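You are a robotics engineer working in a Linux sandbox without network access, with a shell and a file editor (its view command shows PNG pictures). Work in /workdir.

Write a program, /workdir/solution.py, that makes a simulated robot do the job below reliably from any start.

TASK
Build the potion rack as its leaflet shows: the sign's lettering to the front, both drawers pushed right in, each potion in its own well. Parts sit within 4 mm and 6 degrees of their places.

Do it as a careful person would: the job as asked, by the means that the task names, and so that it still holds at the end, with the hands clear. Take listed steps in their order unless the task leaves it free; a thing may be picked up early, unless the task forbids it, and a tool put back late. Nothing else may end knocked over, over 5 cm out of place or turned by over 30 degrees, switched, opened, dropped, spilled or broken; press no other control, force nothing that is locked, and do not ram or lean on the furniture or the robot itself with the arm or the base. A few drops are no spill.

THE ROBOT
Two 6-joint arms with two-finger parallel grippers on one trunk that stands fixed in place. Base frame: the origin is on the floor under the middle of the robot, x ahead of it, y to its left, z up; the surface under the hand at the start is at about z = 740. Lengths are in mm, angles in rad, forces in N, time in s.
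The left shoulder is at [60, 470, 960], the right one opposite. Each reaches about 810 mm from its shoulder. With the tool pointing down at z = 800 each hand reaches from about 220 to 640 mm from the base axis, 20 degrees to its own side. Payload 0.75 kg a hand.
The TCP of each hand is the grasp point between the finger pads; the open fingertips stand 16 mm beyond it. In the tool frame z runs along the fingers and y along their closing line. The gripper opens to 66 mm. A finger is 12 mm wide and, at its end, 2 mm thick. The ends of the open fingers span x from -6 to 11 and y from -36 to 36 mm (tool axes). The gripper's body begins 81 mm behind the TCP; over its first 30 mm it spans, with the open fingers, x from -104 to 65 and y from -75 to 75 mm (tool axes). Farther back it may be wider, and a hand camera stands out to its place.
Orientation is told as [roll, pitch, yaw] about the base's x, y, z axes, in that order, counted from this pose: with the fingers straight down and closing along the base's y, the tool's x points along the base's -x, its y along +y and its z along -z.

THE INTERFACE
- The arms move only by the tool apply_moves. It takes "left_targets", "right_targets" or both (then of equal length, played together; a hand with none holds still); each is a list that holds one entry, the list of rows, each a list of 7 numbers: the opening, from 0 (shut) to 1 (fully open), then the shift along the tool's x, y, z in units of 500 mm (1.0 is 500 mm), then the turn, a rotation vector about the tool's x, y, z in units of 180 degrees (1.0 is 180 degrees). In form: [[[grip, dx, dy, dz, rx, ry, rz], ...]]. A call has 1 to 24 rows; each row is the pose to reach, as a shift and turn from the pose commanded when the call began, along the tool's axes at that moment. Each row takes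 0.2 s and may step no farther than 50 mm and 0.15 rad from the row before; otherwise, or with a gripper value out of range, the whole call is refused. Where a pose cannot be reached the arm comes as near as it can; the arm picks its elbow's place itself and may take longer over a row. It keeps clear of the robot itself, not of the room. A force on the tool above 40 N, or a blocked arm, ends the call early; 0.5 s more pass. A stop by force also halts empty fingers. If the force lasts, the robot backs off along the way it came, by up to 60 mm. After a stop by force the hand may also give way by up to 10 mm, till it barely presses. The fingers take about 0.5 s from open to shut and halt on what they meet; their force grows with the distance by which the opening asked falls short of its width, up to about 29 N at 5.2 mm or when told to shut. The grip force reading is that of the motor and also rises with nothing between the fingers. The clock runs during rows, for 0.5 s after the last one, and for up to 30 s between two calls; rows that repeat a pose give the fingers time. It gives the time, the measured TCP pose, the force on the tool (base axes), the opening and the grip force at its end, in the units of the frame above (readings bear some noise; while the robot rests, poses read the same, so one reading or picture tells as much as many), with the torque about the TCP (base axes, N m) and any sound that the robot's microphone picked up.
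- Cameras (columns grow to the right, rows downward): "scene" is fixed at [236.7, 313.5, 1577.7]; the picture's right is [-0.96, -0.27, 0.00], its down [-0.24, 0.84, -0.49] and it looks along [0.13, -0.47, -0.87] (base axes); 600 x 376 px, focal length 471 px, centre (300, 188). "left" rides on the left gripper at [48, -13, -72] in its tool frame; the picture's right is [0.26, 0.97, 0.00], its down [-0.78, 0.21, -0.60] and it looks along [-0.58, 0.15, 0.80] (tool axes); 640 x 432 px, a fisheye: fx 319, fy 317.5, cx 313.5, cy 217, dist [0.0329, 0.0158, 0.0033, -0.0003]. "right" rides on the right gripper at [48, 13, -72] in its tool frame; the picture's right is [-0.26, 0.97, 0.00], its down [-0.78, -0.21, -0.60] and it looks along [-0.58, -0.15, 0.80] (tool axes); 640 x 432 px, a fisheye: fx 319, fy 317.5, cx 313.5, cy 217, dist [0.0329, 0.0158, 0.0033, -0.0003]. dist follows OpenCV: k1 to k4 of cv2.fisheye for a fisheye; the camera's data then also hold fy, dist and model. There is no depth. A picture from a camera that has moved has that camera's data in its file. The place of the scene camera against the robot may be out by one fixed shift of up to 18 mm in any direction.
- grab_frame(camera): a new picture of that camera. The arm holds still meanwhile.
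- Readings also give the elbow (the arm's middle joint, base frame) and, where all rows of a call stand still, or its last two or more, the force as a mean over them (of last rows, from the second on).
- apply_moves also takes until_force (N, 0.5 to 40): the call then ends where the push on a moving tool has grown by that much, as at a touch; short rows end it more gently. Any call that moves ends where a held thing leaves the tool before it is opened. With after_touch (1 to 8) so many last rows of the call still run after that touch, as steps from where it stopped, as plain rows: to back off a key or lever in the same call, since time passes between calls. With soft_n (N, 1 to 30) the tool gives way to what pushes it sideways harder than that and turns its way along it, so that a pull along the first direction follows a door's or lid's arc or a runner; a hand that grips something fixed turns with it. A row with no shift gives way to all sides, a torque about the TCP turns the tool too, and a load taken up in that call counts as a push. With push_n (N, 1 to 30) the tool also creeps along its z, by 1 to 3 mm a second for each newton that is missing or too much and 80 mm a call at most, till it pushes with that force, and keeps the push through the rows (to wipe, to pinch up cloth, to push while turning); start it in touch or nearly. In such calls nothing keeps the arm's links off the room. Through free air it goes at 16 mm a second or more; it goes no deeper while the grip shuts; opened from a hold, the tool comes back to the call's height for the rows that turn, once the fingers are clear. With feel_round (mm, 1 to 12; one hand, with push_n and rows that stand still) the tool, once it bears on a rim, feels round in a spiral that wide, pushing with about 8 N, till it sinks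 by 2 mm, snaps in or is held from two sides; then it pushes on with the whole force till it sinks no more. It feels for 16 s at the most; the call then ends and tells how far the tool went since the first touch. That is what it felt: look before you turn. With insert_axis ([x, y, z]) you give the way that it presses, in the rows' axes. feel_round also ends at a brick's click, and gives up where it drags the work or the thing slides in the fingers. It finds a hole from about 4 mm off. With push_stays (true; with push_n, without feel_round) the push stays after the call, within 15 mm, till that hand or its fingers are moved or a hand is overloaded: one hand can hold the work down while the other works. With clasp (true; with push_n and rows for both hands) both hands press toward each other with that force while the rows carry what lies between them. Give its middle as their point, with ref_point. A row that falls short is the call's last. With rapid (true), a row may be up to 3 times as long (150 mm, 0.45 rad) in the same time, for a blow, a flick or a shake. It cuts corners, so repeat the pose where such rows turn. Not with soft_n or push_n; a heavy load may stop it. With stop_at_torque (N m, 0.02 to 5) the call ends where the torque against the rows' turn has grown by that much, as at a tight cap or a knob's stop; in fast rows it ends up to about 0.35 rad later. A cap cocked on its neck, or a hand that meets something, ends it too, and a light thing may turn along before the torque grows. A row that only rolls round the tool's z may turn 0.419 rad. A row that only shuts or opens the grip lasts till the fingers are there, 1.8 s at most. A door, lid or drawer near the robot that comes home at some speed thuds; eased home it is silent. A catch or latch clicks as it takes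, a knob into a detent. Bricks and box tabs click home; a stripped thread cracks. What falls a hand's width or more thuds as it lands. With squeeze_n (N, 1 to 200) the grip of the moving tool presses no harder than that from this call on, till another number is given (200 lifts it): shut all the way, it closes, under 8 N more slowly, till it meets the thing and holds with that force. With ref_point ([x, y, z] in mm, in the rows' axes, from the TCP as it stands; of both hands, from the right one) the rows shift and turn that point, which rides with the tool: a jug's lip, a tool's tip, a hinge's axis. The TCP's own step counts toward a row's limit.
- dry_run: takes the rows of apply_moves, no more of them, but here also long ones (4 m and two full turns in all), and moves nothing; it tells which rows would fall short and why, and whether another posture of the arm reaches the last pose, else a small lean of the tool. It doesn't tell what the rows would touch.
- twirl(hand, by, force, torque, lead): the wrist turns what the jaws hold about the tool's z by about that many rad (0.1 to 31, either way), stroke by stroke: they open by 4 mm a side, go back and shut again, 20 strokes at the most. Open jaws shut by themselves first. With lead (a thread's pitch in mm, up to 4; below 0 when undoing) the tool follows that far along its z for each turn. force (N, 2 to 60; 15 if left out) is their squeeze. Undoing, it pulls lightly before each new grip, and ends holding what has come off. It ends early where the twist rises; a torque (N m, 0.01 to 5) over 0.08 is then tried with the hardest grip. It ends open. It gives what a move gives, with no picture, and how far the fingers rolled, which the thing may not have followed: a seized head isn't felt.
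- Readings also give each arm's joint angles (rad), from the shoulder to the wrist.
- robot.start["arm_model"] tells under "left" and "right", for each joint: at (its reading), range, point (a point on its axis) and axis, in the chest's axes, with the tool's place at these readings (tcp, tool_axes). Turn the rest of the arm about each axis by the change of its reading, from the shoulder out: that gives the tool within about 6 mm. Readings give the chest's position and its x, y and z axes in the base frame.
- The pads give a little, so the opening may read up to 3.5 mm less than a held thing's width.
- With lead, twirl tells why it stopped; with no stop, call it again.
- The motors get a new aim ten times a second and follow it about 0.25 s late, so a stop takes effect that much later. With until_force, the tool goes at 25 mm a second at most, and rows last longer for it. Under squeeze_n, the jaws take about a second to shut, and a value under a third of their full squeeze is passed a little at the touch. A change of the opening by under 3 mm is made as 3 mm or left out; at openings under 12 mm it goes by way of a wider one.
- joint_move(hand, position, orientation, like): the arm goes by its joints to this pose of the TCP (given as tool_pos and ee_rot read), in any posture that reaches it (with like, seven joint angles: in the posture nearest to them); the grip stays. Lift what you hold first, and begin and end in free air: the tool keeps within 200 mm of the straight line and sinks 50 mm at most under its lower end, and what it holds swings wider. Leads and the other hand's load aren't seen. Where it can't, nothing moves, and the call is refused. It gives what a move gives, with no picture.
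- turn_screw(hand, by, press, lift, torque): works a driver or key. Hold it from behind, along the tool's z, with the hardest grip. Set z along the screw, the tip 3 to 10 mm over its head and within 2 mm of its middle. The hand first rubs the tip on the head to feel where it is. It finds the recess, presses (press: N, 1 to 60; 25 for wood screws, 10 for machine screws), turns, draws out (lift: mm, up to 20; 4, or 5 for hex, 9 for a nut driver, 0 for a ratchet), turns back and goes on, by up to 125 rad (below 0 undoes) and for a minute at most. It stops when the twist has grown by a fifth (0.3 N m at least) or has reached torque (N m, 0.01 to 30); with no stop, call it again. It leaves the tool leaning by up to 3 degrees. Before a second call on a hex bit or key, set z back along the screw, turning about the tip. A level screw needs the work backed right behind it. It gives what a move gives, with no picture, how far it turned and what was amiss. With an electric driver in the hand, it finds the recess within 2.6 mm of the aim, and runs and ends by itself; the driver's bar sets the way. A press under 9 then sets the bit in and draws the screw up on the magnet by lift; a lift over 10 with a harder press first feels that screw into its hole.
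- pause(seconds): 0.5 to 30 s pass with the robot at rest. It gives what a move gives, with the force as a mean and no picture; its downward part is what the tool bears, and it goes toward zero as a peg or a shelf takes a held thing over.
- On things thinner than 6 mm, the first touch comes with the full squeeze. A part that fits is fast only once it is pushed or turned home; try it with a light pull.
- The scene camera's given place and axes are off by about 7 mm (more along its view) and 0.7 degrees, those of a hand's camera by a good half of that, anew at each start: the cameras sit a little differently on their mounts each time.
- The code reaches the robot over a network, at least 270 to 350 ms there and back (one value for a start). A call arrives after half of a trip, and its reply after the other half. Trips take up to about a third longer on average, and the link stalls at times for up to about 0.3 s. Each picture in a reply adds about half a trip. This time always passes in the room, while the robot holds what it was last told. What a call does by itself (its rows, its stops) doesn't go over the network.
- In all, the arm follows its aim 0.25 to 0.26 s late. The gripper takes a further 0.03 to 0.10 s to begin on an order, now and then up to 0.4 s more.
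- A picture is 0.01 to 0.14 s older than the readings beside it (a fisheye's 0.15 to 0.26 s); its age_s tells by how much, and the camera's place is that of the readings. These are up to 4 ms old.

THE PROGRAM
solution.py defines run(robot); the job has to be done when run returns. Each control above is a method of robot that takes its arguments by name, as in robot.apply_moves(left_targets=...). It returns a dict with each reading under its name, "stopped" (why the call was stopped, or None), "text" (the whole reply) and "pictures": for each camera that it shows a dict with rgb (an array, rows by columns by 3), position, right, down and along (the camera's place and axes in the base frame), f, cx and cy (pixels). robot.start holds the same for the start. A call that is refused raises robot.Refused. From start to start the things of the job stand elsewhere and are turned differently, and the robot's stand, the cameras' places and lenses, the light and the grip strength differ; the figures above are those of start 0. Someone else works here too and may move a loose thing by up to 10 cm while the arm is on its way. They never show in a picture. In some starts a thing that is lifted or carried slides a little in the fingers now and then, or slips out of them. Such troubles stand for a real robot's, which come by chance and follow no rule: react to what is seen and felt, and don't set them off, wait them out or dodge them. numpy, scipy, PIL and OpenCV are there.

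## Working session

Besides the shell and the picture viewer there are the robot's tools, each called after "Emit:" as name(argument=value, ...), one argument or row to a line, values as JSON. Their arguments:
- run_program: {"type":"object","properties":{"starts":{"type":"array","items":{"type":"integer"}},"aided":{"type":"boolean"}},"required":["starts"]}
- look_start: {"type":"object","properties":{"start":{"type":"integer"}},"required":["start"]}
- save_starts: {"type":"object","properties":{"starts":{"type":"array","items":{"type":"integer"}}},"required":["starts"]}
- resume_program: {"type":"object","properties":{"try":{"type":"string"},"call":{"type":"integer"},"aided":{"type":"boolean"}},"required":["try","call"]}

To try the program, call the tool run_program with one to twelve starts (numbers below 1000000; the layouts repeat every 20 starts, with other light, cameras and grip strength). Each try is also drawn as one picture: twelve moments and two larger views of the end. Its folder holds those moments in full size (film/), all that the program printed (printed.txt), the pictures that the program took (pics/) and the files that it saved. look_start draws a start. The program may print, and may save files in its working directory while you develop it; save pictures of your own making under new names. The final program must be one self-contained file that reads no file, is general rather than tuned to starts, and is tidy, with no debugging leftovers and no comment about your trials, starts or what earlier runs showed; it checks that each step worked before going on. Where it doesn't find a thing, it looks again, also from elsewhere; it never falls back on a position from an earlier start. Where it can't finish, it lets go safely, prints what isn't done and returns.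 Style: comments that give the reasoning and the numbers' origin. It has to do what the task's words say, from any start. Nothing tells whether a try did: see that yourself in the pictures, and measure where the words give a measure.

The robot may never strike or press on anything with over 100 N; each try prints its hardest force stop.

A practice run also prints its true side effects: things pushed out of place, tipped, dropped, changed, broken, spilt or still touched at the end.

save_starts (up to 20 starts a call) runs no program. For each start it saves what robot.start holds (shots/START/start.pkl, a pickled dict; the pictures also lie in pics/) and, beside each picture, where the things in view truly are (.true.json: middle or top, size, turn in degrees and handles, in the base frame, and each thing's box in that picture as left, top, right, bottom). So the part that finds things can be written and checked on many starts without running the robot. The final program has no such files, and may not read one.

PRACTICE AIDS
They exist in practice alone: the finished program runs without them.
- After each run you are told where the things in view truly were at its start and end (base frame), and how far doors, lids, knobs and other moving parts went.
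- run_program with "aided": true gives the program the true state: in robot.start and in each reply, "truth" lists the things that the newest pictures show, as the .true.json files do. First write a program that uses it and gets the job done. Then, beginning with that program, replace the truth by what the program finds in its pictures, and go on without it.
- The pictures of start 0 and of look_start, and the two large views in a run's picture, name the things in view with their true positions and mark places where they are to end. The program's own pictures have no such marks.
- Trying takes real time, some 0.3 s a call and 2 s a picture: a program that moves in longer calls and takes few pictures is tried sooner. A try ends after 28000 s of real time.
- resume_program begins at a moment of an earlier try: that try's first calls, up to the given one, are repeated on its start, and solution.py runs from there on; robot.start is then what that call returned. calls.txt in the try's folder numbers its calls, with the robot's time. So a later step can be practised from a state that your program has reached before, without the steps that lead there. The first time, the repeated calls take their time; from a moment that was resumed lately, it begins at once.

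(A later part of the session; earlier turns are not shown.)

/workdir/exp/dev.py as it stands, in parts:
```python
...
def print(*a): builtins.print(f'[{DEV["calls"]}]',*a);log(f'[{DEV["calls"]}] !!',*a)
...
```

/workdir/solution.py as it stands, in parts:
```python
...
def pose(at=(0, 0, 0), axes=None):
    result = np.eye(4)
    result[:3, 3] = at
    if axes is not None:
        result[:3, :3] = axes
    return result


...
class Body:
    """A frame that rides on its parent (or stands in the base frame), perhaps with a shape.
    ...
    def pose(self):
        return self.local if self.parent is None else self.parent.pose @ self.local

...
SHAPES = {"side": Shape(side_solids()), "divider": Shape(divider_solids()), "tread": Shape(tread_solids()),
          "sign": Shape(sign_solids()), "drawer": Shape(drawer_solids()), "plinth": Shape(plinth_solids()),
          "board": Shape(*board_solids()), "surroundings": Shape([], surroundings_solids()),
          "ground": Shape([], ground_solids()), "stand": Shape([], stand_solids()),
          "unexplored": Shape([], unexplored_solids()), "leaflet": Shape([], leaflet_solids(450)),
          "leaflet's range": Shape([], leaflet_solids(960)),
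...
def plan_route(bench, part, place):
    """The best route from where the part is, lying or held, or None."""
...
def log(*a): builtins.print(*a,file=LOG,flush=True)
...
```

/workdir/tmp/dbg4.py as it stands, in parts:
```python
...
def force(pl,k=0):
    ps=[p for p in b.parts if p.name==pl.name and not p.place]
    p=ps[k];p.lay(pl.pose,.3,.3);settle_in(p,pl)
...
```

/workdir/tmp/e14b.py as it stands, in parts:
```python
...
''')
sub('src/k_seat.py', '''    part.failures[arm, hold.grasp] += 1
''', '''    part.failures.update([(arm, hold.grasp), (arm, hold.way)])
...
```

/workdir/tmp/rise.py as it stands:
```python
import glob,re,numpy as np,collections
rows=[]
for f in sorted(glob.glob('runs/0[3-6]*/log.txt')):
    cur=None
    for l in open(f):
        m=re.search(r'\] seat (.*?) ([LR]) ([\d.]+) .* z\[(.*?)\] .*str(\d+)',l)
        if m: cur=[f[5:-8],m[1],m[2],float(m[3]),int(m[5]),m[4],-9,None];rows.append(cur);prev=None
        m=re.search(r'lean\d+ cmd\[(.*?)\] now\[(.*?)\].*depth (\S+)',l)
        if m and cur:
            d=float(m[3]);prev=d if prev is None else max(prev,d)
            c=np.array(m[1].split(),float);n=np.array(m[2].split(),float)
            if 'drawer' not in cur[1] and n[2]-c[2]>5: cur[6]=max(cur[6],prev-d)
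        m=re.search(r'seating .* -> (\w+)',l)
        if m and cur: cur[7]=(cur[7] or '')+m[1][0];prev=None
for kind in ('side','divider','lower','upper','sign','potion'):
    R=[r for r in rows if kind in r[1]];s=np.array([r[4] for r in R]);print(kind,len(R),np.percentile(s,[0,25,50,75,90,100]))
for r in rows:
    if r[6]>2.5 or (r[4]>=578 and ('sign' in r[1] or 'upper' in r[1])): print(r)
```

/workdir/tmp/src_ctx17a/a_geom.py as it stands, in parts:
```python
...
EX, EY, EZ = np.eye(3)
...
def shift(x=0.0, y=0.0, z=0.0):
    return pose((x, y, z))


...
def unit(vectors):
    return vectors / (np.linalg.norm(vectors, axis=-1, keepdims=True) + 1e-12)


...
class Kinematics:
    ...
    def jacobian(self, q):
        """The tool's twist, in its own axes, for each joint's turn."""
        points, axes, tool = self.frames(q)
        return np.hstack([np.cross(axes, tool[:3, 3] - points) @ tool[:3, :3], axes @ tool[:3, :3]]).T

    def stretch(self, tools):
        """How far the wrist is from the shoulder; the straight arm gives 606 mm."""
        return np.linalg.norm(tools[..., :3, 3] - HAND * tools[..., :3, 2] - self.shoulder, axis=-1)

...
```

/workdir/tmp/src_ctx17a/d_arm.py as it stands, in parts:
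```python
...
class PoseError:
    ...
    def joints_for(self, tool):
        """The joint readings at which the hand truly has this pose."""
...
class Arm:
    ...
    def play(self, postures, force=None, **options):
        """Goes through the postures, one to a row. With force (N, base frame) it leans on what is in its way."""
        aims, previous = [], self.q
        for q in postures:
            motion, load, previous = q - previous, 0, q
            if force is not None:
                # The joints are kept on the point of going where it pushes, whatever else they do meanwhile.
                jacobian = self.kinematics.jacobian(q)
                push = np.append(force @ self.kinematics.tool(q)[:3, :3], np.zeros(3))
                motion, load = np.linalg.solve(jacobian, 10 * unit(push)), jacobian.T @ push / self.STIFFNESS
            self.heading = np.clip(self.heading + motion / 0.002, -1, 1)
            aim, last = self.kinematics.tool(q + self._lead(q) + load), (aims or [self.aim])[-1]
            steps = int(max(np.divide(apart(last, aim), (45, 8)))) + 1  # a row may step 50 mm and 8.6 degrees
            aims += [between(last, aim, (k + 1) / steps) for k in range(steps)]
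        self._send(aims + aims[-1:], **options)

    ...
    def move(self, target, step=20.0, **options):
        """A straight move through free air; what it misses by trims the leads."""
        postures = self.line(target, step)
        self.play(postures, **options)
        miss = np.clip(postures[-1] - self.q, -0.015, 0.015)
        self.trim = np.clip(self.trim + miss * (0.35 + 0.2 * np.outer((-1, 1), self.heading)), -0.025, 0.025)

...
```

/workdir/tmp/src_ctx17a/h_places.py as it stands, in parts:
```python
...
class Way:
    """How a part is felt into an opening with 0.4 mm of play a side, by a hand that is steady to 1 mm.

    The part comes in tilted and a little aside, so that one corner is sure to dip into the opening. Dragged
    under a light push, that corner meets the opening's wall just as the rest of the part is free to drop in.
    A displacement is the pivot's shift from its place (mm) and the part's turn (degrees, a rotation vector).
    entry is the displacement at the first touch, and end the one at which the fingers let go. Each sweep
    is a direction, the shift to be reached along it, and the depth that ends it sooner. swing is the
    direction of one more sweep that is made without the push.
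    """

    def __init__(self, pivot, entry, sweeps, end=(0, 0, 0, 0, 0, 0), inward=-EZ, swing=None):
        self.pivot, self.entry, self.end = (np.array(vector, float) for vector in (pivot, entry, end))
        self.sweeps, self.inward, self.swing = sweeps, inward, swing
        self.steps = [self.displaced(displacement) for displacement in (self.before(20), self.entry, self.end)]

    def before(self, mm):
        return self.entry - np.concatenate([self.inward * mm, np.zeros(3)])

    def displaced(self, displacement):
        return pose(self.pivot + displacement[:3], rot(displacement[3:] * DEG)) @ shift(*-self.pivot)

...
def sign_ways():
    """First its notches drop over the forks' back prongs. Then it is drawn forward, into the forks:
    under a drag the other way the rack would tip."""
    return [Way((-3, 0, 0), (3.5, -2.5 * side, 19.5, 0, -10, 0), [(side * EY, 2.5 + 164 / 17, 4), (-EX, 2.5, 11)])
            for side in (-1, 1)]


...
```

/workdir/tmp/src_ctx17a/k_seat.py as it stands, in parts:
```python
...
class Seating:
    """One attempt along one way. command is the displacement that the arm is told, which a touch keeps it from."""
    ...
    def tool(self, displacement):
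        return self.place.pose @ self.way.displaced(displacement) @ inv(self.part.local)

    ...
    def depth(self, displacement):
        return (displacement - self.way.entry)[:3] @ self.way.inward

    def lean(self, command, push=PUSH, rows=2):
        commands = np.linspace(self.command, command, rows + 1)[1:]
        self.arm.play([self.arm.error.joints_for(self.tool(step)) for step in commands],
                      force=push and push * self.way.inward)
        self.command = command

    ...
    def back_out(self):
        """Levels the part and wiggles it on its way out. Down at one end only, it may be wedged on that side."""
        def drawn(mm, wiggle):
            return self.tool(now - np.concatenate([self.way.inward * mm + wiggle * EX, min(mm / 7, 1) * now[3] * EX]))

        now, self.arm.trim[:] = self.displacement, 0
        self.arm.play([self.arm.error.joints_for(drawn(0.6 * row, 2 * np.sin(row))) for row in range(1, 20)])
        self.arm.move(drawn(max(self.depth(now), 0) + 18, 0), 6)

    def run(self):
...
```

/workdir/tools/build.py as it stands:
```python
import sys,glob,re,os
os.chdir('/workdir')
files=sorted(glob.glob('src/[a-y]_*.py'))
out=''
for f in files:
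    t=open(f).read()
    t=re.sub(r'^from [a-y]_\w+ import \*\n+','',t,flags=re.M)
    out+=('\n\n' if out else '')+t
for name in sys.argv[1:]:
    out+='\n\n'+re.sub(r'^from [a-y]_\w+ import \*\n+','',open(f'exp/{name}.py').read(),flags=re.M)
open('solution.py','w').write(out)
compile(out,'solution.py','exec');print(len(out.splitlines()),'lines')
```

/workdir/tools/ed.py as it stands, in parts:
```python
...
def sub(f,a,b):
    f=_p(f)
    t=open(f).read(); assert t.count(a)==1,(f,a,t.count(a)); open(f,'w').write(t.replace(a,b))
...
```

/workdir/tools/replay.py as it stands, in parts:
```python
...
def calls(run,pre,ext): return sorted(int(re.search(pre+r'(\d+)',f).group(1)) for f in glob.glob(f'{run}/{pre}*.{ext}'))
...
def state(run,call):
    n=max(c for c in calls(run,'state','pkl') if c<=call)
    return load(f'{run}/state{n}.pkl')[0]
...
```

```bash
cd /workdir && cat > tmp/e1.py <<'E'
from ed import sub
sub('src/d_arm.py','''                motion, load = np.linalg.solve(jacobian, 10 * unit(push)), jacobian.T @ push / self.STIFFNESS
''','''                motion, load = np.linalg.solve(jacobian, 10 * unit(push)), jacobian.T @ push / self.STIFFNESS
                if force[2] < 0:
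                    motion[1] = 1  # even at full stretch: kept on the point of rising, the shoulder would lift the hand
''')
sub('src/k_seat.py','''        """Levels the part and wiggles it on its way out. Down at one end only, it may be wedged on that side."""
        def drawn(mm, wiggle):
            return self.tool(now - np.concatenate([self.way.inward * mm + wiggle * EX, min(mm / 7, 1) * now[3] * EX]))

        now, self.arm.trim[:] = self.displacement, 0
        self.arm.play([self.arm.error.joints_for(drawn(0.6 * row, 2 * np.sin(row))) for row in range(1, 20)])
        self.arm.move(drawn(max(self.depth(now), 0) + 18, 0), 6)
''','''        """A part that is down at one end only may be wedged on that side, so it is levelled and wiggled free."""
        def drawn(mm, wiggle=0):
            return self.tool(now - np.concatenate([self.way.inward * mm + wiggle * EX, min(mm / 7, 1) * now[3] * EX]))

        now, self.arm.trim[:] = self.displacement, 0
        if self.depth(now) > 2 and abs(now[3]) > 2:
            self.arm.play([self.arm.error.joints_for(drawn(0.6 * row, 2 * np.sin(row))) for row in range(1, 20)])
        self.arm.move(drawn(max(self.depth(now) + 18, 0)), 6)
''')
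E
./py tmp/e1.py; cat > exp/stretch.py <<'E'
REP=collections.Counter()
_srun=Seating.run
def srun(self):
    a=self.arm;st=a.kinematics.stretch(shift(*-a.error.state[12:15])@self.tool(self.way.end))
    r=_srun(self)
    if self.place.title in ('upper tread','sign'):
        print('SEAT',self.place.title,'stretch %.0f'%st,'way',self.way.entry[1],r)
        if r and st>586 and REP[self.place.title]<4:
            REP[self.place.title]+=1
            now=self.displacement;a.trim[:]=0
            self.lean(self.way.end,None)
            a.play([a.error.joints_for(self.tool(self.way.end+np.r_[1.5*np.sin(k),0,0.6*k,0,0,0])) for k in range(1,24)])
            self.back_out();return False
    return r
Seating.run=srun
_steps=leaflet_steps
def leaflet_steps(p): return _steps(p)[:5]
_seat=seat
def seat(b,p,h,pl):
    try: _seat(b,p,h,pl)
    finally:
        if REP[pl.title]: p.failures.clear()
E
./py tools/build.py dev stretch
```

```text
3116 lines
```

Emit:
run_program(
  starts=[567,547,555,315],
  aided=true,
)

```text
start 567: the program ran to its end; ended at 585 s after 298 calls; force stops 0; side effects: none; picture: runs/062_start567/film.png
truly, at the start (base frame, mm): stepped side middle [518.0, 276.0, 831.0], turned 0.0 degrees; bottle tread middle [378.0, 245.0, 756.0], turned -90.0 degrees; herb drawer middle [422.0, -151.0, 766.0], turned -80.0 degrees; stepped side middle [458.0, 264.0, 831.0], turned -180.0 degrees; bottle tread middle [300.0, 245.0, 756.0], turned -90.0 degrees; herb drawer middle [422.0, -248.0, 766.0], turned -105.0 degrees; drawer divider middle [488.0, 168.0, 773.0], turned -90.0 degrees; potions sign middle [521.0, -202.0, 769.0], turned -90.0 degrees; red potion middle [328.0, -227.0, 774.0], turned -90.0 degrees;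 yellow potion middle [328.0, -115.0, 774.0], turned -90.0 degrees; blue potion middle [303.0, -283.0, 774.0], turned -90.0 degrees; green potion middle [303.0, -171.0, 774.0], turned -90.0 degrees; potion rack plinth middle [428.0, 20.0, 764.0], turned -90.0 degrees; potion rack board middle [403.0, 20.0, 750.0], turned -90.0 degrees
truly, at the end (base frame, mm): stepped side middle [430.0, -44.0, 837.0], turned -90.0 degrees; bottle tread middle [396.0, 22.0, 812.0], turned -90.0 degrees; herb drawer middle [419.0, -149.0, 766.0], turned -80.0 degrees; stepped side middle [430.0, 88.0, 837.0], turned -90.0 degrees; bottle tread middle [439.0, 22.0, 854.0], turned 90.0 degrees; herb drawer middle [420.0, -246.0, 766.0], turned -105.0 degrees; drawer divider middle [412.0, 22.0, 780.0], turned -90.0 degrees; potions sign middle [474.0, 21.0, 919.0], turned -90.0 degrees; red potion middle [326.0, -225.0, 774.0], turned -90.0 degrees; yellow potion middle [326.0, -113.0, 774.0], turned -90.0 degrees; blue potion middle [301.0, -281.0, 774.0], turned -90.0 degrees; green potion middle [301.0, -169.0, 774.0], turned -90.0 degrees; tea towel middle [548.0, -453.0, 760.0], its own corners [[541.0, -585.0, 741.0], [608.0, -471.0, 742.0], [491.0, -348.0, 741.0], [521.0, -537.0, 759.0]], 23% lying open
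[103] the divider has slid in the fingers
[121]     seating divider -> False [  5.7  -3.3  28.6   0.1 -12.    0.1]
[211] SEAT upper tread stretch 560 way 1.3 True
[231] the sign has slid in the fingers
[285] SEAT sign stretch 565 way -2.5 True
[295] the rack is built
[298] real 566 s

start 547: the program ran to its end; ended at 731 s after 378 calls; force stops 0; side effects: none; picture: runs/062_start547/film.png
truly, at the start (base frame, mm): stepped side middle [518.0, 276.0, 831.0], turned 0.0 degrees; bottle tread middle [378.0, 245.0, 756.0], turned -90.0 degrees; herb drawer middle [422.0, -151.0, 766.0], turned -80.0 degrees; stepped side middle [458.0, 264.0, 831.0], turned -180.0 degrees; bottle tread middle [300.0, 245.0, 756.0], turned -90.0 degrees; herb drawer middle [422.0, -248.0, 766.0], turned -105.0 degrees; drawer divider middle [488.0, 168.0, 773.0], turned -90.0 degrees; potions sign middle [521.0, -202.0, 769.0], turned -90.0 degrees; red potion middle [328.0, -227.0, 774.0], turned -90.0 degrees; yellow potion middle [328.0, -115.0, 774.0], turned -90.0 degrees; blue potion middle [303.0, -283.0, 774.0], turned -90.0 degrees; green potion middle [303.0, -171.0, 774.0], turned -90.0 degrees; potion rack plinth middle [428.0, 20.0, 764.0], turned -90.0 degrees; potion rack board middle [403.0, 20.0, 750.0], turned -90.0 degrees; potion rack leaflet middle [687.0, -77.0, 873.0], turned -84.0 degrees
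truly, at the end (base frame, mm): stepped side middle [434.0, -45.0, 837.0], turned -90.0 degrees; bottle tread middle [399.0, 20.0, 812.0], turned -90.0 degrees; herb drawer middle [422.0, -151.0, 766.0], turned -80.0 degrees; stepped side middle [434.0, 87.0, 837.0], turned -90.0 degrees; bottle tread middle [442.0, 20.0, 854.0], turned 90.0 degrees; herb drawer middle [422.0, -248.0, 766.0], turned -105.0 degrees; drawer divider middle [415.0, 20.0, 780.0], turned -90.0 degrees; potions sign middle [478.0, 20.0, 919.0], turned -90.0 degrees; red potion middle [328.0, -227.0, 774.0], turned -90.0 degrees; yellow potion middle [328.0, -115.0, 774.0], turned -90.0 degrees; blue potion middle [303.0, -283.0, 774.0], turned -90.0 degrees; green potion middle [303.0, -171.0, 774.0], turned -90.0 degrees; tea towel middle [548.0, -453.0, 760.0], its own corners [[541.0, -585.0, 741.0], [608.0, -471.0, 742.0], [491.0, -348.0, 741.0], [521.0, -537.0, 759.0]], 23% lying open
[196] SEAT upper tread stretch 560 way 1.3 True
[244] SEAT sign stretch 599 way -2.5 True
[266] SEAT sign stretch 599 way 2.5 True
[294] SEAT sign stretch 594 way -2.5 True
[314] SEAT sign stretch 591 way 2.5 True
[317] the sign didn't go in
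[367] SEAT sign stretch 564 way -2.5 True
[376] the rack is built
[378] real 724 s

start 555: the program ran to its end; ended at 688 s after 295 calls; force stops 0; side effects: none; picture: runs/062_start555/film.png
truly, at the start (base frame, mm): stepped side middle [518.0, 176.0, 831.0], turned 0.0 degrees; bottle tread middle [378.0, 145.0, 756.0], turned -90.0 degrees; herb drawer middle [422.0, -251.0, 766.0], turned -80.0 degrees; stepped side middle [458.0, 164.0, 831.0], turned -180.0 degrees; bottle tread middle [300.0, 145.0, 756.0], turned -90.0 degrees; herb drawer middle [422.0, -348.0, 766.0], turned -105.0 degrees; drawer divider middle [488.0, 68.0, 773.0], turned -90.0 degrees; potions sign middle [521.0, -302.0, 769.0], turned -90.0 degrees; red potion middle [328.0, -327.0, 774.0], turned -90.0 degrees; yellow potion middle [328.0, -215.0, 774.0], turned -90.0 degrees; blue potion middle [303.0, -383.0, 774.0], turned -90.0 degrees; green potion middle [283.0, -268.0, 774.0], turned -62.0 degrees; potion rack plinth middle [428.0, -80.0, 764.0], turned -90.0 degrees; potion rack board middle [403.0, -80.0, 750.0], turned -90.0 degrees; potion rack leaflet middle [704.0, 29.0, 873.0], turned -91.0 degrees
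truly, at the end (base frame, mm): stepped side middle [433.0, -147.0, 837.0], turned -90.0 degrees; bottle tread middle [399.0, -81.0, 812.0], turned 90.0 degrees; herb drawer middle [421.0, -251.0, 766.0], turned -80.0 degrees; stepped side middle [434.0, -15.0, 837.0], turned -90.0 degrees; bottle tread middle [443.0, -81.0, 854.0], turned 90.0 degrees; herb drawer middle [422.0, -349.0, 766.0], turned -105.0 degrees; drawer divider middle [414.0, -81.0, 780.0], turned 90.0 degrees; potions sign middle [477.0, -81.0, 919.0], turned -90.0 degrees; red potion middle [328.0, -327.0, 774.0], turned -90.0 degrees; yellow potion middle [328.0, -215.0, 774.0], turned -90.0 degrees; blue potion middle [303.0, -383.0, 774.0], turned -90.0 degrees; green potion middle [283.0, -268.0, 774.0], turned -62.0 degrees; tea towel middle [548.0, -553.0, 760.0], its own corners [[541.0, -686.0, 741.0], [607.0, -571.0, 742.0], [491.0, -448.0, 741.0], [520.0, -638.0, 759.0]], 23% lying open
[168] the tread isn't where it was
[242] SEAT upper tread stretch 585 way 1.3 True
[284] SEAT sign stretch 534 way -2.5 True
[293] the rack is built
[295] real 646 s

start 315: the program ran to its end; ended at 876 s after 421 calls; force stops 0; side effects: none; picture: runs/062_start315/film.png
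truly, at the start (base frame, mm): stepped side middle [518.0, 176.0, 831.0], turned 0.0 degrees; bottle tread middle [378.0, 145.0, 756.0], turned -90.0 degrees; herb drawer middle [422.0, -251.0, 766.0], turned -80.0 degrees; stepped side middle [458.0, 164.0, 831.0], turned -180.0 degrees; bottle tread middle [300.0, 145.0, 756.0], turned -90.0 degrees; herb drawer middle [422.0, -348.0, 766.0], turned -105.0 degrees; drawer divider middle [488.0, 68.0, 773.0], turned -90.0 degrees; potions sign middle [521.0, -302.0, 769.0], turned -90.0 degrees; red potion middle [328.0, -327.0, 774.0], turned -90.0 degrees; yellow potion middle [328.0, -215.0, 774.0], turned -90.0 degrees; blue potion middle [303.0, -383.0, 774.0], turned -90.0 degrees; green potion middle [283.0, -268.0, 774.0], turned -62.0 degrees; potion rack plinth middle [428.0, -80.0, 764.0], turned -90.0 degrees; potion rack board middle [403.0, -80.0, 750.0], turned -90.0 degrees; potion rack leaflet middle [704.0, 29.0, 873.0], turned -91.0 degrees
truly, at the end (base frame, mm): stepped side middle [434.0, -146.0, 837.0], turned -90.0 degrees; bottle tread middle [443.0, -79.0, 854.0], turned -90.0 degrees; herb drawer middle [421.0, -251.0, 766.0], turned -80.0 degrees; stepped side middle [435.0, -14.0, 837.0], turned -90.0 degrees; bottle tread middle [400.0, -79.0, 812.0], turned 90.0 degrees; herb drawer middle [421.0, -348.0, 766.0], turned -105.0 degrees; drawer divider middle [416.0, -79.0, 780.0], turned 90.0 degrees; potions sign middle [479.0, -80.0, 919.0], turned -90.0 degrees; red potion middle [328.0, -327.0, 774.0], turned -90.0 degrees; yellow potion middle [328.0, -215.0, 774.0], turned -90.0 degrees; blue potion middle [303.0, -383.0, 774.0], turned -90.0 degrees; green potion middle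 [283.0, -268.0, 774.0], turned -62.0 degrees; tea towel middle [548.0, -553.0, 760.0], its own corners [[541.0, -686.0, 741.0], [607.0, -571.0, 742.0], [491.0, -448.0, 741.0], [520.0, -638.0, 759.0]], 23% lying open
[183] the left arm has stopped in row 6 (left hand): the held thing left the tool; the commanded pose is now the measured one
[184] the tread has slipped out
[240] the left arm has stopped in row 5 (left hand): the held thing left the tool; the commanded pose is now the measured one
[241] the tread has slipped out
[279] SEAT upper tread stretch 587 way 1.3 True
[310] SEAT upper tread stretch 590 way -1.3 True
[331] SEAT upper tread stretch 586 way 1.3 True
[364] SEAT upper tread stretch 584 way -1.3 True
[410] SEAT sign stretch 535 way -2.5 True
[419] the rack is built
[421] real 851 s
```

```bash
cd /workdir && cp -r src tmp/src_ctx17b; sed -i "s#runs/0\[3-6\]\*#runs/062*#" tmp/rise.py; python3 tmp/rise.py | tail -n +7; grep -n "seat sign" -A32 runs/062_start547/log.txt | grep -v look | sed -n '12,30p' | cut -c1-150; grep -n "seat divider" -A26 runs/062_start567/log.txt | cut -c1-170 | head -48
```

```text
187-      lean233 cmd[  3.5  15.5  19.5   0.  -10.    0. ] now[ 5.1 10.8 12.5 -0.2 -9.4 -0.2] F[-6.2 -6.3  3.4] depth 7.0
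188-    sweep (array([-1., -0., -0.]), 2.5, np.float64(11.0)) [ 5.1 10.8 12.5 -0.2 -9.4 -0.2]
189-      lean234 cmd[  1.5  13.9  12.5   0.  -10.    0. ] now[ 5.6 12.6 11.8  0.4 -9.9 -0.4] F[ 3.2  2.3 13.4] depth 7.7
190-      lean235 cmd[ -0.5  13.9  11.8   0.  -10.    0. ] now[  5.1  11.9  11.6   0.5 -10.   -0.6] F[ 4.6  3.1 13.3] depth 7.9
191-      lean236 cmd[ -2.5  13.9  11.6   0.  -10.    0. ] now[  4.3  11.6  11.5   0.5 -10.1  -0.7] F[ 3.6  2.2 12.3] depth 8.0
192-      lean237 cmd[ -4.5  13.9  11.5   0.  -10.    0. ] now[  2.9  10.6   8.8   0.4 -10.   -0.9] F[ 5.5  3.2 11.5] depth 10.7
193-      lean238 cmd[ -6.5  13.9   8.8   0.  -10.    0. ] now[  2.3   9.6   4.5   0.1 -10.1  -0.8] F[ 6.5  4.4 10.4] depth 15.0
194-      lean239 cmd[ -1.8  13.9   4.5   0.  -10.    0. ] now[  2.3  10.2   4.3   0.2 -10.1  -0.6] F[-2.6 -4.   7.5] depth 15.2
196-      lean241 cmd[-1.8 13.9  4.5  0.   0.   0. ] now[-2.8 11.  -8.2 -1.   0.4  0.3] F[-3.7 -3.9  0.5] depth 27.7
197-      lean242 cmd[0. 0. 0. 0. 0. 0.] now[ 5.5  0.5 12.6  1.5 -1.1 -0.5] F[-1.5 -2.7 11.4] depth 6.9
199-      lean244 cmd[-0.2 -2.6  0.1  0.2 -0.  -0.1] now[ -2.2  -3.  -12.5  -0.4   1.    0. ] F[2.9 3.4 4. ] depth 32.0
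200-    seating sign -> True [ -2.2  -3.  -12.5  -0.4   1.    0. ]
201-[244] !! SEAT sign stretch 599 way -2.5 True
202-      lean245 cmd[0. 0. 0. 0. 0. 0.] now[ 0.2 -0.5  0.2 -0.4 -0.  -0. ] F[-4.4 -4.   0.2] depth 19.3
205-      lean256 cmd[  3.5   2.5  19.5   0.  -10.    0. ] now[ 3.9  1.2 11.9 -0.4 -9.5  0.2] F[0.1 0.4 6.4] depth 7.6
206-    sweep (array([-0., -1., -0.]), 12.147058823529411, np.float64(7.0)) [ 3.9  1.2 11.9 -0.4 -9.5  0.2]
--
278:[353] seat sign R 1.2 p[ 0 0 27] z[-0 7 -7] cam[ 0 -7 -7] str550 pivot[-3.  0.  0.] entry[  3.5  -2.5  19.5   0.  -10.    0. ]
281-      lean360 cmd[  3.5  -2.5  19.5   0.  -10.    0. ] now[ 0.2 -2.4 11.9 -0.4 -9.7 -0.1] F[2.9 0.6 4.4] depth 7.6
84:[100] seat divider L 3.1 p[-24  0 34] z[ 7 -0 -7] cam[-7 0 -7] str516 pivot[-22.   0.   0.] entry[  4.    1.8  14.    3.  -12.5   0. ]
85-   look103 l marks=253,0.96 hand[-1.7 -2.3  0.8  0.3  0.1  0.1] divider=44,0.95 w=6.8 slid[1.4 6.2] at[-12.7   0.3  40.4   3.5  -5.4   0.2] err[ 1.  -0.2  0.8]
86-[103] !! the divider has slid in the fingers
87-== checkpoint 103
88-   look105 l marks=260,0.96 hand[ 0.   0.1 -0.   0.   0.1  0. ] divider=45,0.95 w=6.8 slid[0.1 0.1] at[-12.6  -0.2  40.7   3.4  -5.5   0.2] err[0.  0.3 1.1]
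89:[105] seat divider L 3.1 p[-24 -0 34] z[ 8 -0 -6] cam[-6 -0 -8] str511 pivot[-22.   0.   0.] entry[  4.    1.8  14.    3.  -12.5   0. ]
90-   look108 l marks=248,0.98 hand[-0.1 -0.5  0.5  0.1  0.1 -0.1] divider=46,0.99 w=6.8 slid[0.2 2. ] at[-10.9   1.8  41.1   2.9 -10.    0.3] err[0.8 0.6 1.2]
91-   look110 l marks=225,0.99 hand[ 0.  -0.5 -0.1 -0.1 -0.1 -0. ] divider=44,0.83 w=6.8 slid[0.2 2.1] at[ -9.3   2.1  30.8   3.1 -12.5  -0. ] err[ 0.4 -0.2  0.7]
92-      lean113 cmd[  4.    1.8  14.    3.  -12.5   0. ] now[  3.4  -1.1  13.9   2.9 -12.2  -0.4] F[-1.4  3.1  5.6] depth 0.1
93-    sweep (array([-0., -1., -0.]), 3, np.float64(4.0)) [  3.4  -1.1  13.9   2.9 -12.2  -0.4]
94-      lean114 cmd[  4.   -0.2  13.9   3.  -12.5   0. ] now[  3.9  -0.9  13.6   3.2 -12.2  -0.1] F[-2.3  5.7  6.8] depth 0.4
95-      lean115 cmd[  4.   -2.2  13.6   3.  -12.5   0. ] now[  4.7  -1.5  13.4   3.5 -12.3  -0. ] F[-3.5  7.   6.1] depth 0.6
96-      lean116 cmd[  4.   -4.2  13.4   3.  -12.5   0. ] now[  5.5  -1.8  13.4   3.4 -12.3   0. ] F[-1.5  8.8  8.4] depth 0.6
97-      lean117 cmd[  4.   -6.2  13.4   3.  -12.5   0. ] now[  6.1  -2.9  13.3   3.5 -12.3   0.1] F[-2.5  8.9  9.1] depth 0.7
98-      lean118 cmd[  4.   -8.2  13.3   3.  -12.5   0. ] now[  7.2  -5.1  13.9   3.5 -12.4   0.2] F[-0.6  6.9  6.5] depth 0.1
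99-      lean119 cmd[  4.   -8.2  13.3   3.  -12.5   0. ] now[  7.1  -6.   14.    3.2 -12.3   0.1] F[0.1 5.  5.5] depth 0.0
100-   look120 l marks=208,0.98 hand[ 0.3  1.5 -0.5  0.1 -0.   0. ] divider=43,0.79 w=7.0 slid[0.4 2.2] at[ -6.9  -4.2  24.9   3.7 -12.3   0.3] err[-0.1  0.2  0.8]
101-[121] !!     seating divider -> False [  5.7  -3.3  28.6   0.1 -12.    0.1]
102-   look123 l marks=250,0.99 hand[-0.5  0.4  0.8  0.1  0.1 -0. ] divider=45,0.92 w=6.8 slid[0.5 2.2] at[ -9.3  -2.   43.3  -3.1 -12.    0.1] err[0.6 0.3 1.2]
103-   look125 l marks=216,0.99 hand[ 0.2 -0.8  0.   0.  -0.  -0. ] divider=44,0.98 w=6.8 slid[0.6 2.4] at[ -8.1  -1.6  30.8  -3.1 -12.5   0.5] err[0.6 0.7 0.6]
104-      lean130 cmd[  4.   -1.8  14.   -3.  -12.5   0. ] now[  4.7  -2.2  14.1  -3.1 -12.6  -0. ] F[-1.4  3.2  6. ] depth -0.1
105-    sweep (array([0., 1., 0.]), 3, np.float64(4.0)) [  4.7  -2.2  14.1  -3.1 -12.6  -0. ]
106-      lean131 cmd[  4.    0.2  14.   -3.  -12.5   0. ] now[  4.8  -2.8  14.1  -3.2 -12.6  -0.2] F[ 0.  -1.4  6.2] depth -0.1
107-      lean132 cmd[  4.    2.2  14.   -3.  -12.5   0. ] now[  5.1  -2.7  14.   -3.3 -12.9  -0.2] F[-0.2 -2.4  5.8] depth -0.0
108-      lean133 cmd[  4.    4.2  14.   -3.  -12.5   0. ] now[  5.1  -2.4  14.   -3.3 -13.   -0.5] F[ 1.3 -4.2  7.7] depth 0.0
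109-      lean134 cmd[  4.    6.2  14.   -3.  -12.5   0. ] now[  4.9  -1.2  13.7  -3.5 -13.2  -0.5] F[ 0.9 -5.3  8.4] depth 0.3
110-      lean135 cmd[  4.    8.2  13.7  -3.  -12.5   0. ] now[  2.6   1.6   8.6  -3.4 -12.4  -0.6] F[ 1.2 -7.4  0.4] depth 5.4
111-      lean136 cmd[  4.    4.7   8.6  -3.  -12.5   0. ] now[  2.6   1.2   6.7  -3.5 -12.2  -0.5] F[-0.6  1.   1.5] depth 7.3
112-   look137 l marks=183,0.99 hand[ 0.1 -0.6 -0.2 -0.1 -0.  -0.1] divider=28,0.93 w=6.8 slid[0.7 2.7] at[-11.3   0.2  17.1  -3.6 -11.8  -0.6] err[ 0.7 -0.2  0. ]
113-      lean138 cmd[  0.6   0.3   8.5  -3.6 -11.8  -0.6] now[  0.8   0.3   8.1  -3.8 -11.6  -0.4] F[ 1.4 -4.2 -3.4] depth 5.9
114-      lean139 cmd[ -0.9   0.3   8.5  -3.6 -11.8  -0.6] now[  0.7   0.4   8.5  -3.8 -11.9  -0.8] F[ 3.5 -5.8 -4. ] depth 5.5
115-      lean140 cmd[ -2.4   0.3   8.5  -3.6 -11.8  -0.6] now[  0.2   0.5   9.7  -4.  -11.9  -0.6] F[ 6.2 -6.1 -4.9] depth 4.3Traceback (most recent call last):
  File "/workdir/tmp/rise.py", line 16, in <module>
    R=[r for r in rows if kind in r[1]];s=np.array([r[4] for r in R]);print(kind,len(R),np.percentile(s,[0,25,50,75,90,100]))
                                                                                        ~~~~~~~~~~~~~^^^^^^^^^^^^^^^^^^^^^^^
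    return _quantile_unchecked(
        a, q, axis, out, overwrite_input, method, keepdims, weights)
    return _ureduce(a,
                    func=_quantile_ureduce_func,
    ...<5 lines>...
                    overwrite_input=overwrite_input,
                    method=method)
    r = func(a, **kwargs)
    result = _quantile(arr,
                       quantiles=q,
    ...<2 lines>...
                       out=out,
                       weights=wgt)
    slices_having_nans = np.isnan(arr[-1, ...])
                                  ~~~^^^^^^^^^
IndexError: index -1 is out of bounds for axis 0 with size 0
```

```bash
cd /workdir && cat > tmp/e1.py <<'E'
from ed import sub
sub('src/h_places.py','''    direction of one more sweep that is made without the push.
    """

    def __init__(self, pivot, entry, sweeps, end=(0, 0, 0, 0, 0, 0), inward=-EZ, swing=None):
''','''    direction of one more sweep that is made without the push. sway is how far to either side (mm) the part
    may be when it goes home, because what it goes onto leans; the arm needs that much reach to spare.
    """

    def __init__(self, pivot, entry, sweeps, end=(0, 0, 0, 0, 0, 0), inward=-EZ, swing=None, sway=0):
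''')
sub('src/h_places.py','''        self.steps = [self.displaced(displacement) for displacement in (self.before(20), self.entry, self.end)]
''','''        swayed = [self.end + (0, mm, 0, 0, 0, 0) for mm in (-sway, sway) if sway]
        self.steps = [self.displaced(displacement) for displacement in (self.before(20), self.entry, *swayed, self.end)]
''')
sub('src/h_places.py','''    return [Way((-3, 0, 0), (3.5, -2.5 * side, 19.5, 0, -10, 0), [(side * EY, 2.5 + 164 / 17, 4), (-EX, 2.5, 11)])
            for side in (-1, 1)]
''','''    sway = 2.5 + 164 / 17  # the forks are 164 mm up the sides, which lean by 1 in 17
    return [Way((-3, 0, 0), (3.5, -2.5 * side, 19.5, 0, -10, 0), [(side * EY, sway, 4), (-EX, 2.5, 11)], sway=sway)
            for side in (-1, 1)]
''')
E
./py tmp/e1.py; (N=5 timeout 500 ./py tmp/sim.py 0 1 2 3 4 5 6 7 8 9 > tmp/a.s 2>&1 & N=5 timeout 500 ./py tmp/sim.py 10 11 12 13 14 15 16 17 18 19 > tmp/b.s 2>&1; wait); cat tmp/a.s tmp/b.s | grep "^sign\|!!\|Error" | sed 's/ [0-9]\+\/[0-9]\+//g' | cut -c1-190
```

```text
sign            3s PICK R 0.3 p[0 0 27] z[ 0 3 -10] c[ 0 -10 -3] s467 SEAT R 1.0 p[0 0 27] z[ 0 3 -10] c[ 0 -10 -3] s537
sign            2s PICK R 0.3 p[0 0 27] z[0 5 -9] c[0 -9 -5] s515 SEAT R 1.6 p[0 0 27] z[0 5 -9] c[0 -9 -5] s570
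sign            1s PICK R 0.3 p[0 0 27] z[0 5 -9] c[0 -9 -5] s511 SEAT R 1.1 p[0 0 27] z[0 5 -9] c[0 -9 -5] s546
sign            3s PICK R 0.6 p[ 0 -24 26] z[ 0 3 -10] c[0 10 3] s544 HANDOVER L 0.0 p[0 24 26] z[0 -6 -8] c[0 8 -6] s535 SEAT L 2.6 p[0 24 26] z[0 -9 -5] c[0 5 -9] s534
sign            2s PICK R 0.8 p[ 0 -24 26] z[ 0 3 -10] c[0 10 3] s563 HANDOVER L 0.0 p[0 24 26] z[0 -6 -8] c[0 8 -6] s535 SEAT L 2.6 p[0 24 26] z[0 -9 -5] c[0 5 -9] s513
sign            3s PICK R 0.6 p[ 0 -24 26] z[ 0 3 -10] c[0 10 3] s544 HANDOVER L 0.0 p[0 24 26] z[0 -6 -8] c[0 8 -6] s535 SEAT L 2.6 p[0 24 26] z[0 -9 -5] c[0 5 -9] s534
sign            2s PICK R 2.4 p[ 0 -48 25] z[ 0 3 -10] c[0 10 3] s584 HANDOVER L 0.0 p[0 24 26] z[0 -6 -8] c[0 8 -6] s528 SEAT L 3.6 p[0 24 26] z[0 -9 -5] c[0 5 -9] s578
sign            2s PICK R 1.3 p[0 24 26] z[0 7 -7] c[0 -7 -7] s485 SEAT R 2.4 p[0 24 26] z[0 7 -7] c[0 -7 -7] s569
sign            2s PICK R 0.3 p[0 0 27] z[0 5 -9] c[0 -9 -5] s511 SEAT R 1.1 p[0 0 27] z[0 5 -9] c[0 -9 -5] s546
sign            2s PICK R 0.8 p[ 0 -24 26] z[ 0 3 -10] c[0 10 3] s563 HANDOVER L 0.0 p[0 24 26] z[0 -6 -8] c[0 8 -6] s535 SEAT L 2.6 p[0 24 26] z[0 -9 -5] c[0 5 -9] s513
sign            3s PICK R 0.3 p[0 0 27] z[0 5 -9] c[0 -9 -5] s515 SEAT R 1.6 p[0 0 27] z[0 5 -9] c[0 -9 -5] s570
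sign            2s PICK R 0.3 p[0 0 27] z[0 5 -9] c[0 -9 -5] s475 SEAT R 1.2 p[0 0 27] z[0 5 -9] c[0 -9 -5] s558
sign            2s PICK R 0.3 p[0 0 27] z[0 5 -9] c[0 -9 -5] s466 SEAT R 1.1 p[0 0 27] z[0 5 -9] c[0 -9 -5] s530
sign            4s PICK R 0.7 p[ 0 -24 26] z[ 0 3 -10] c[0 10 3] s518 HANDOVER L 0.0 p[0 24 26] z[0 -6 -8] c[0 8 -6] s547 SEAT L 2.6 p[0 24 26] z[0 -9 -5] c[0 5 -9] s468
sign            2s PICK R 0.3 p[0 0 27] z[0 5 -9] c[0 -9 -5] s515 SEAT R 1.6 p[0 0 27] z[0 5 -9] c[0 -9 -5] s570
sign            2s PICK R 0.3 p[0 0 27] z[0 5 -9] c[0 -9 -5] s466 SEAT R 1.1 p[0 0 27] z[0 5 -9] c[0 -9 -5] s530
sign            2s PICK R 0.3 p[0 0 27] z[0 5 -9] c[0 -9 -5] s476 SEAT R 1.2 p[0 0 27] z[0 5 -9] c[0 -9 -5] s559
sign            2s PICK R 0.3 p[0 0 27] z[0 5 -9] c[0 -9 -5] s476 SEAT R 1.2 p[0 0 27] z[0 5 -9] c[0 -9 -5] s559
sign            2s PICK R 0.3 p[0 0 27] z[0 5 -9] c[0 -9 -5] s511 SEAT R 1.1 p[0 0 27] z[0 5 -9] c[0 -9 -5] s546
sign            2s PICK R 0.3 p[0 0 27] z[0 5 -9] c[0 -9 -5] s515 SEAT R 1.6 p[0 0 27] z[0 5 -9] c[0 -9 -5] s570
```

```bash
cd /workdir && cat > tmp/rt.py <<'E'
from replay import *
np.set_printoptions(precision=1,suppress=True,linewidth=200)
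for run in ('061_start566','059_start546','049_start526','038_start326','061_start567','059_start547','059_start550','049_start530'):
    txt=open(f'runs/{run}/log.txt').read()
    for m in list(re.finditer(r'\[(\d+)\] (pick_up sign|seat sign)',txt))[:2]:
        c=int(m[1])
        if c not in calls('runs/'+run,'state','pkl'): continue
        b=state('runs/'+run,c);b.astray=False
        if not hasattr(b,'leaflet'): b.leaflet=Body("leaflet", shift(140, 0, -9), SHAPES["leaflet's range"], b.plinth)
        steps=leaflet_steps(b.plinth);places={p.title:p for s in steps for p in s}
        for p in b.parts:
            if p.place: p.place=places[p.place.title];p.place.part=p
        pl=places['sign'];part=[p for p in b.parts if p.name=='sign'][0];r=plan_route(b,part,pl)
        s=''
        if r and r.seat: h=r.seat;T=pl.pose@h.twin@h.grasp.tool;s=f'{h.arm.name} {h.grasp.pinch} {T[:3,2]} str {h.arm.kinematics.stretch(shift(*-h.arm.error.state[12:15])@T):.0f}'
        print(run,c,m[2],r and ('%.1f'%r.flaw,'seat' if r.seat else 'handover' if r.taker else 'spot'),s,flush=True)
E
timeout 250 ./py tmp/rt.py; ./py tools/build.py; ./py tools/names.py | grep -v "unused local"; awk 'length>121' solution.py | wc -l; grep -n -i "start [0-9]\|trial\|earlier run\|debug\|open(" solution.py | head; md5sum solution.py; cp solution.py tmp/solution_063.py; rm -rf tmp/src_ctx17c; cp -r src tmp/src_ctx17c
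```

```text
061_start566 225 pick_up sign ('12.7', 'handover') 
059_start546 223 pick_up sign ('12.9', 'handover') 
049_start526 219 pick_up sign ('12.8', 'handover') 
038_start326 233 pick_up sign ('12.5', 'handover') 
061_start567 198 pick_up sign ('4.9', 'seat') right [ 0. 24. 26.] [ 0.   0.7 -0.7] str 577
059_start547 200 pick_up sign ('4.8', 'seat') right [ 0. 24. 26.] [-0.   0.7 -0.7] str 577
059_start550 285 pick_up sign ('1.6', 'seat') right [ 0.  0. 27.] [ 0.   0.5 -0.9] str 564
049_start530 275 pick_up sign ('1.6', 'seat') right [ 0.  0. 27.] [ 0.   0.5 -0.9] str 564
2936 lines
unused globals ['potion_solids', 'run']
unused attrs []
long lines []
0
1b189d5ab3575b56d87c9d8e5dd7f488  solution.py
```

```bash
cd /workdir && md5sum solution.py tmp/solution_063.py && wc -l solution.py
```

```text
1b189d5ab3575b56d87c9d8e5dd7f488  solution.py
1b189d5ab3575b56d87c9d8e5dd7f488  tmp/solution_063.py
2936 solution.py
```

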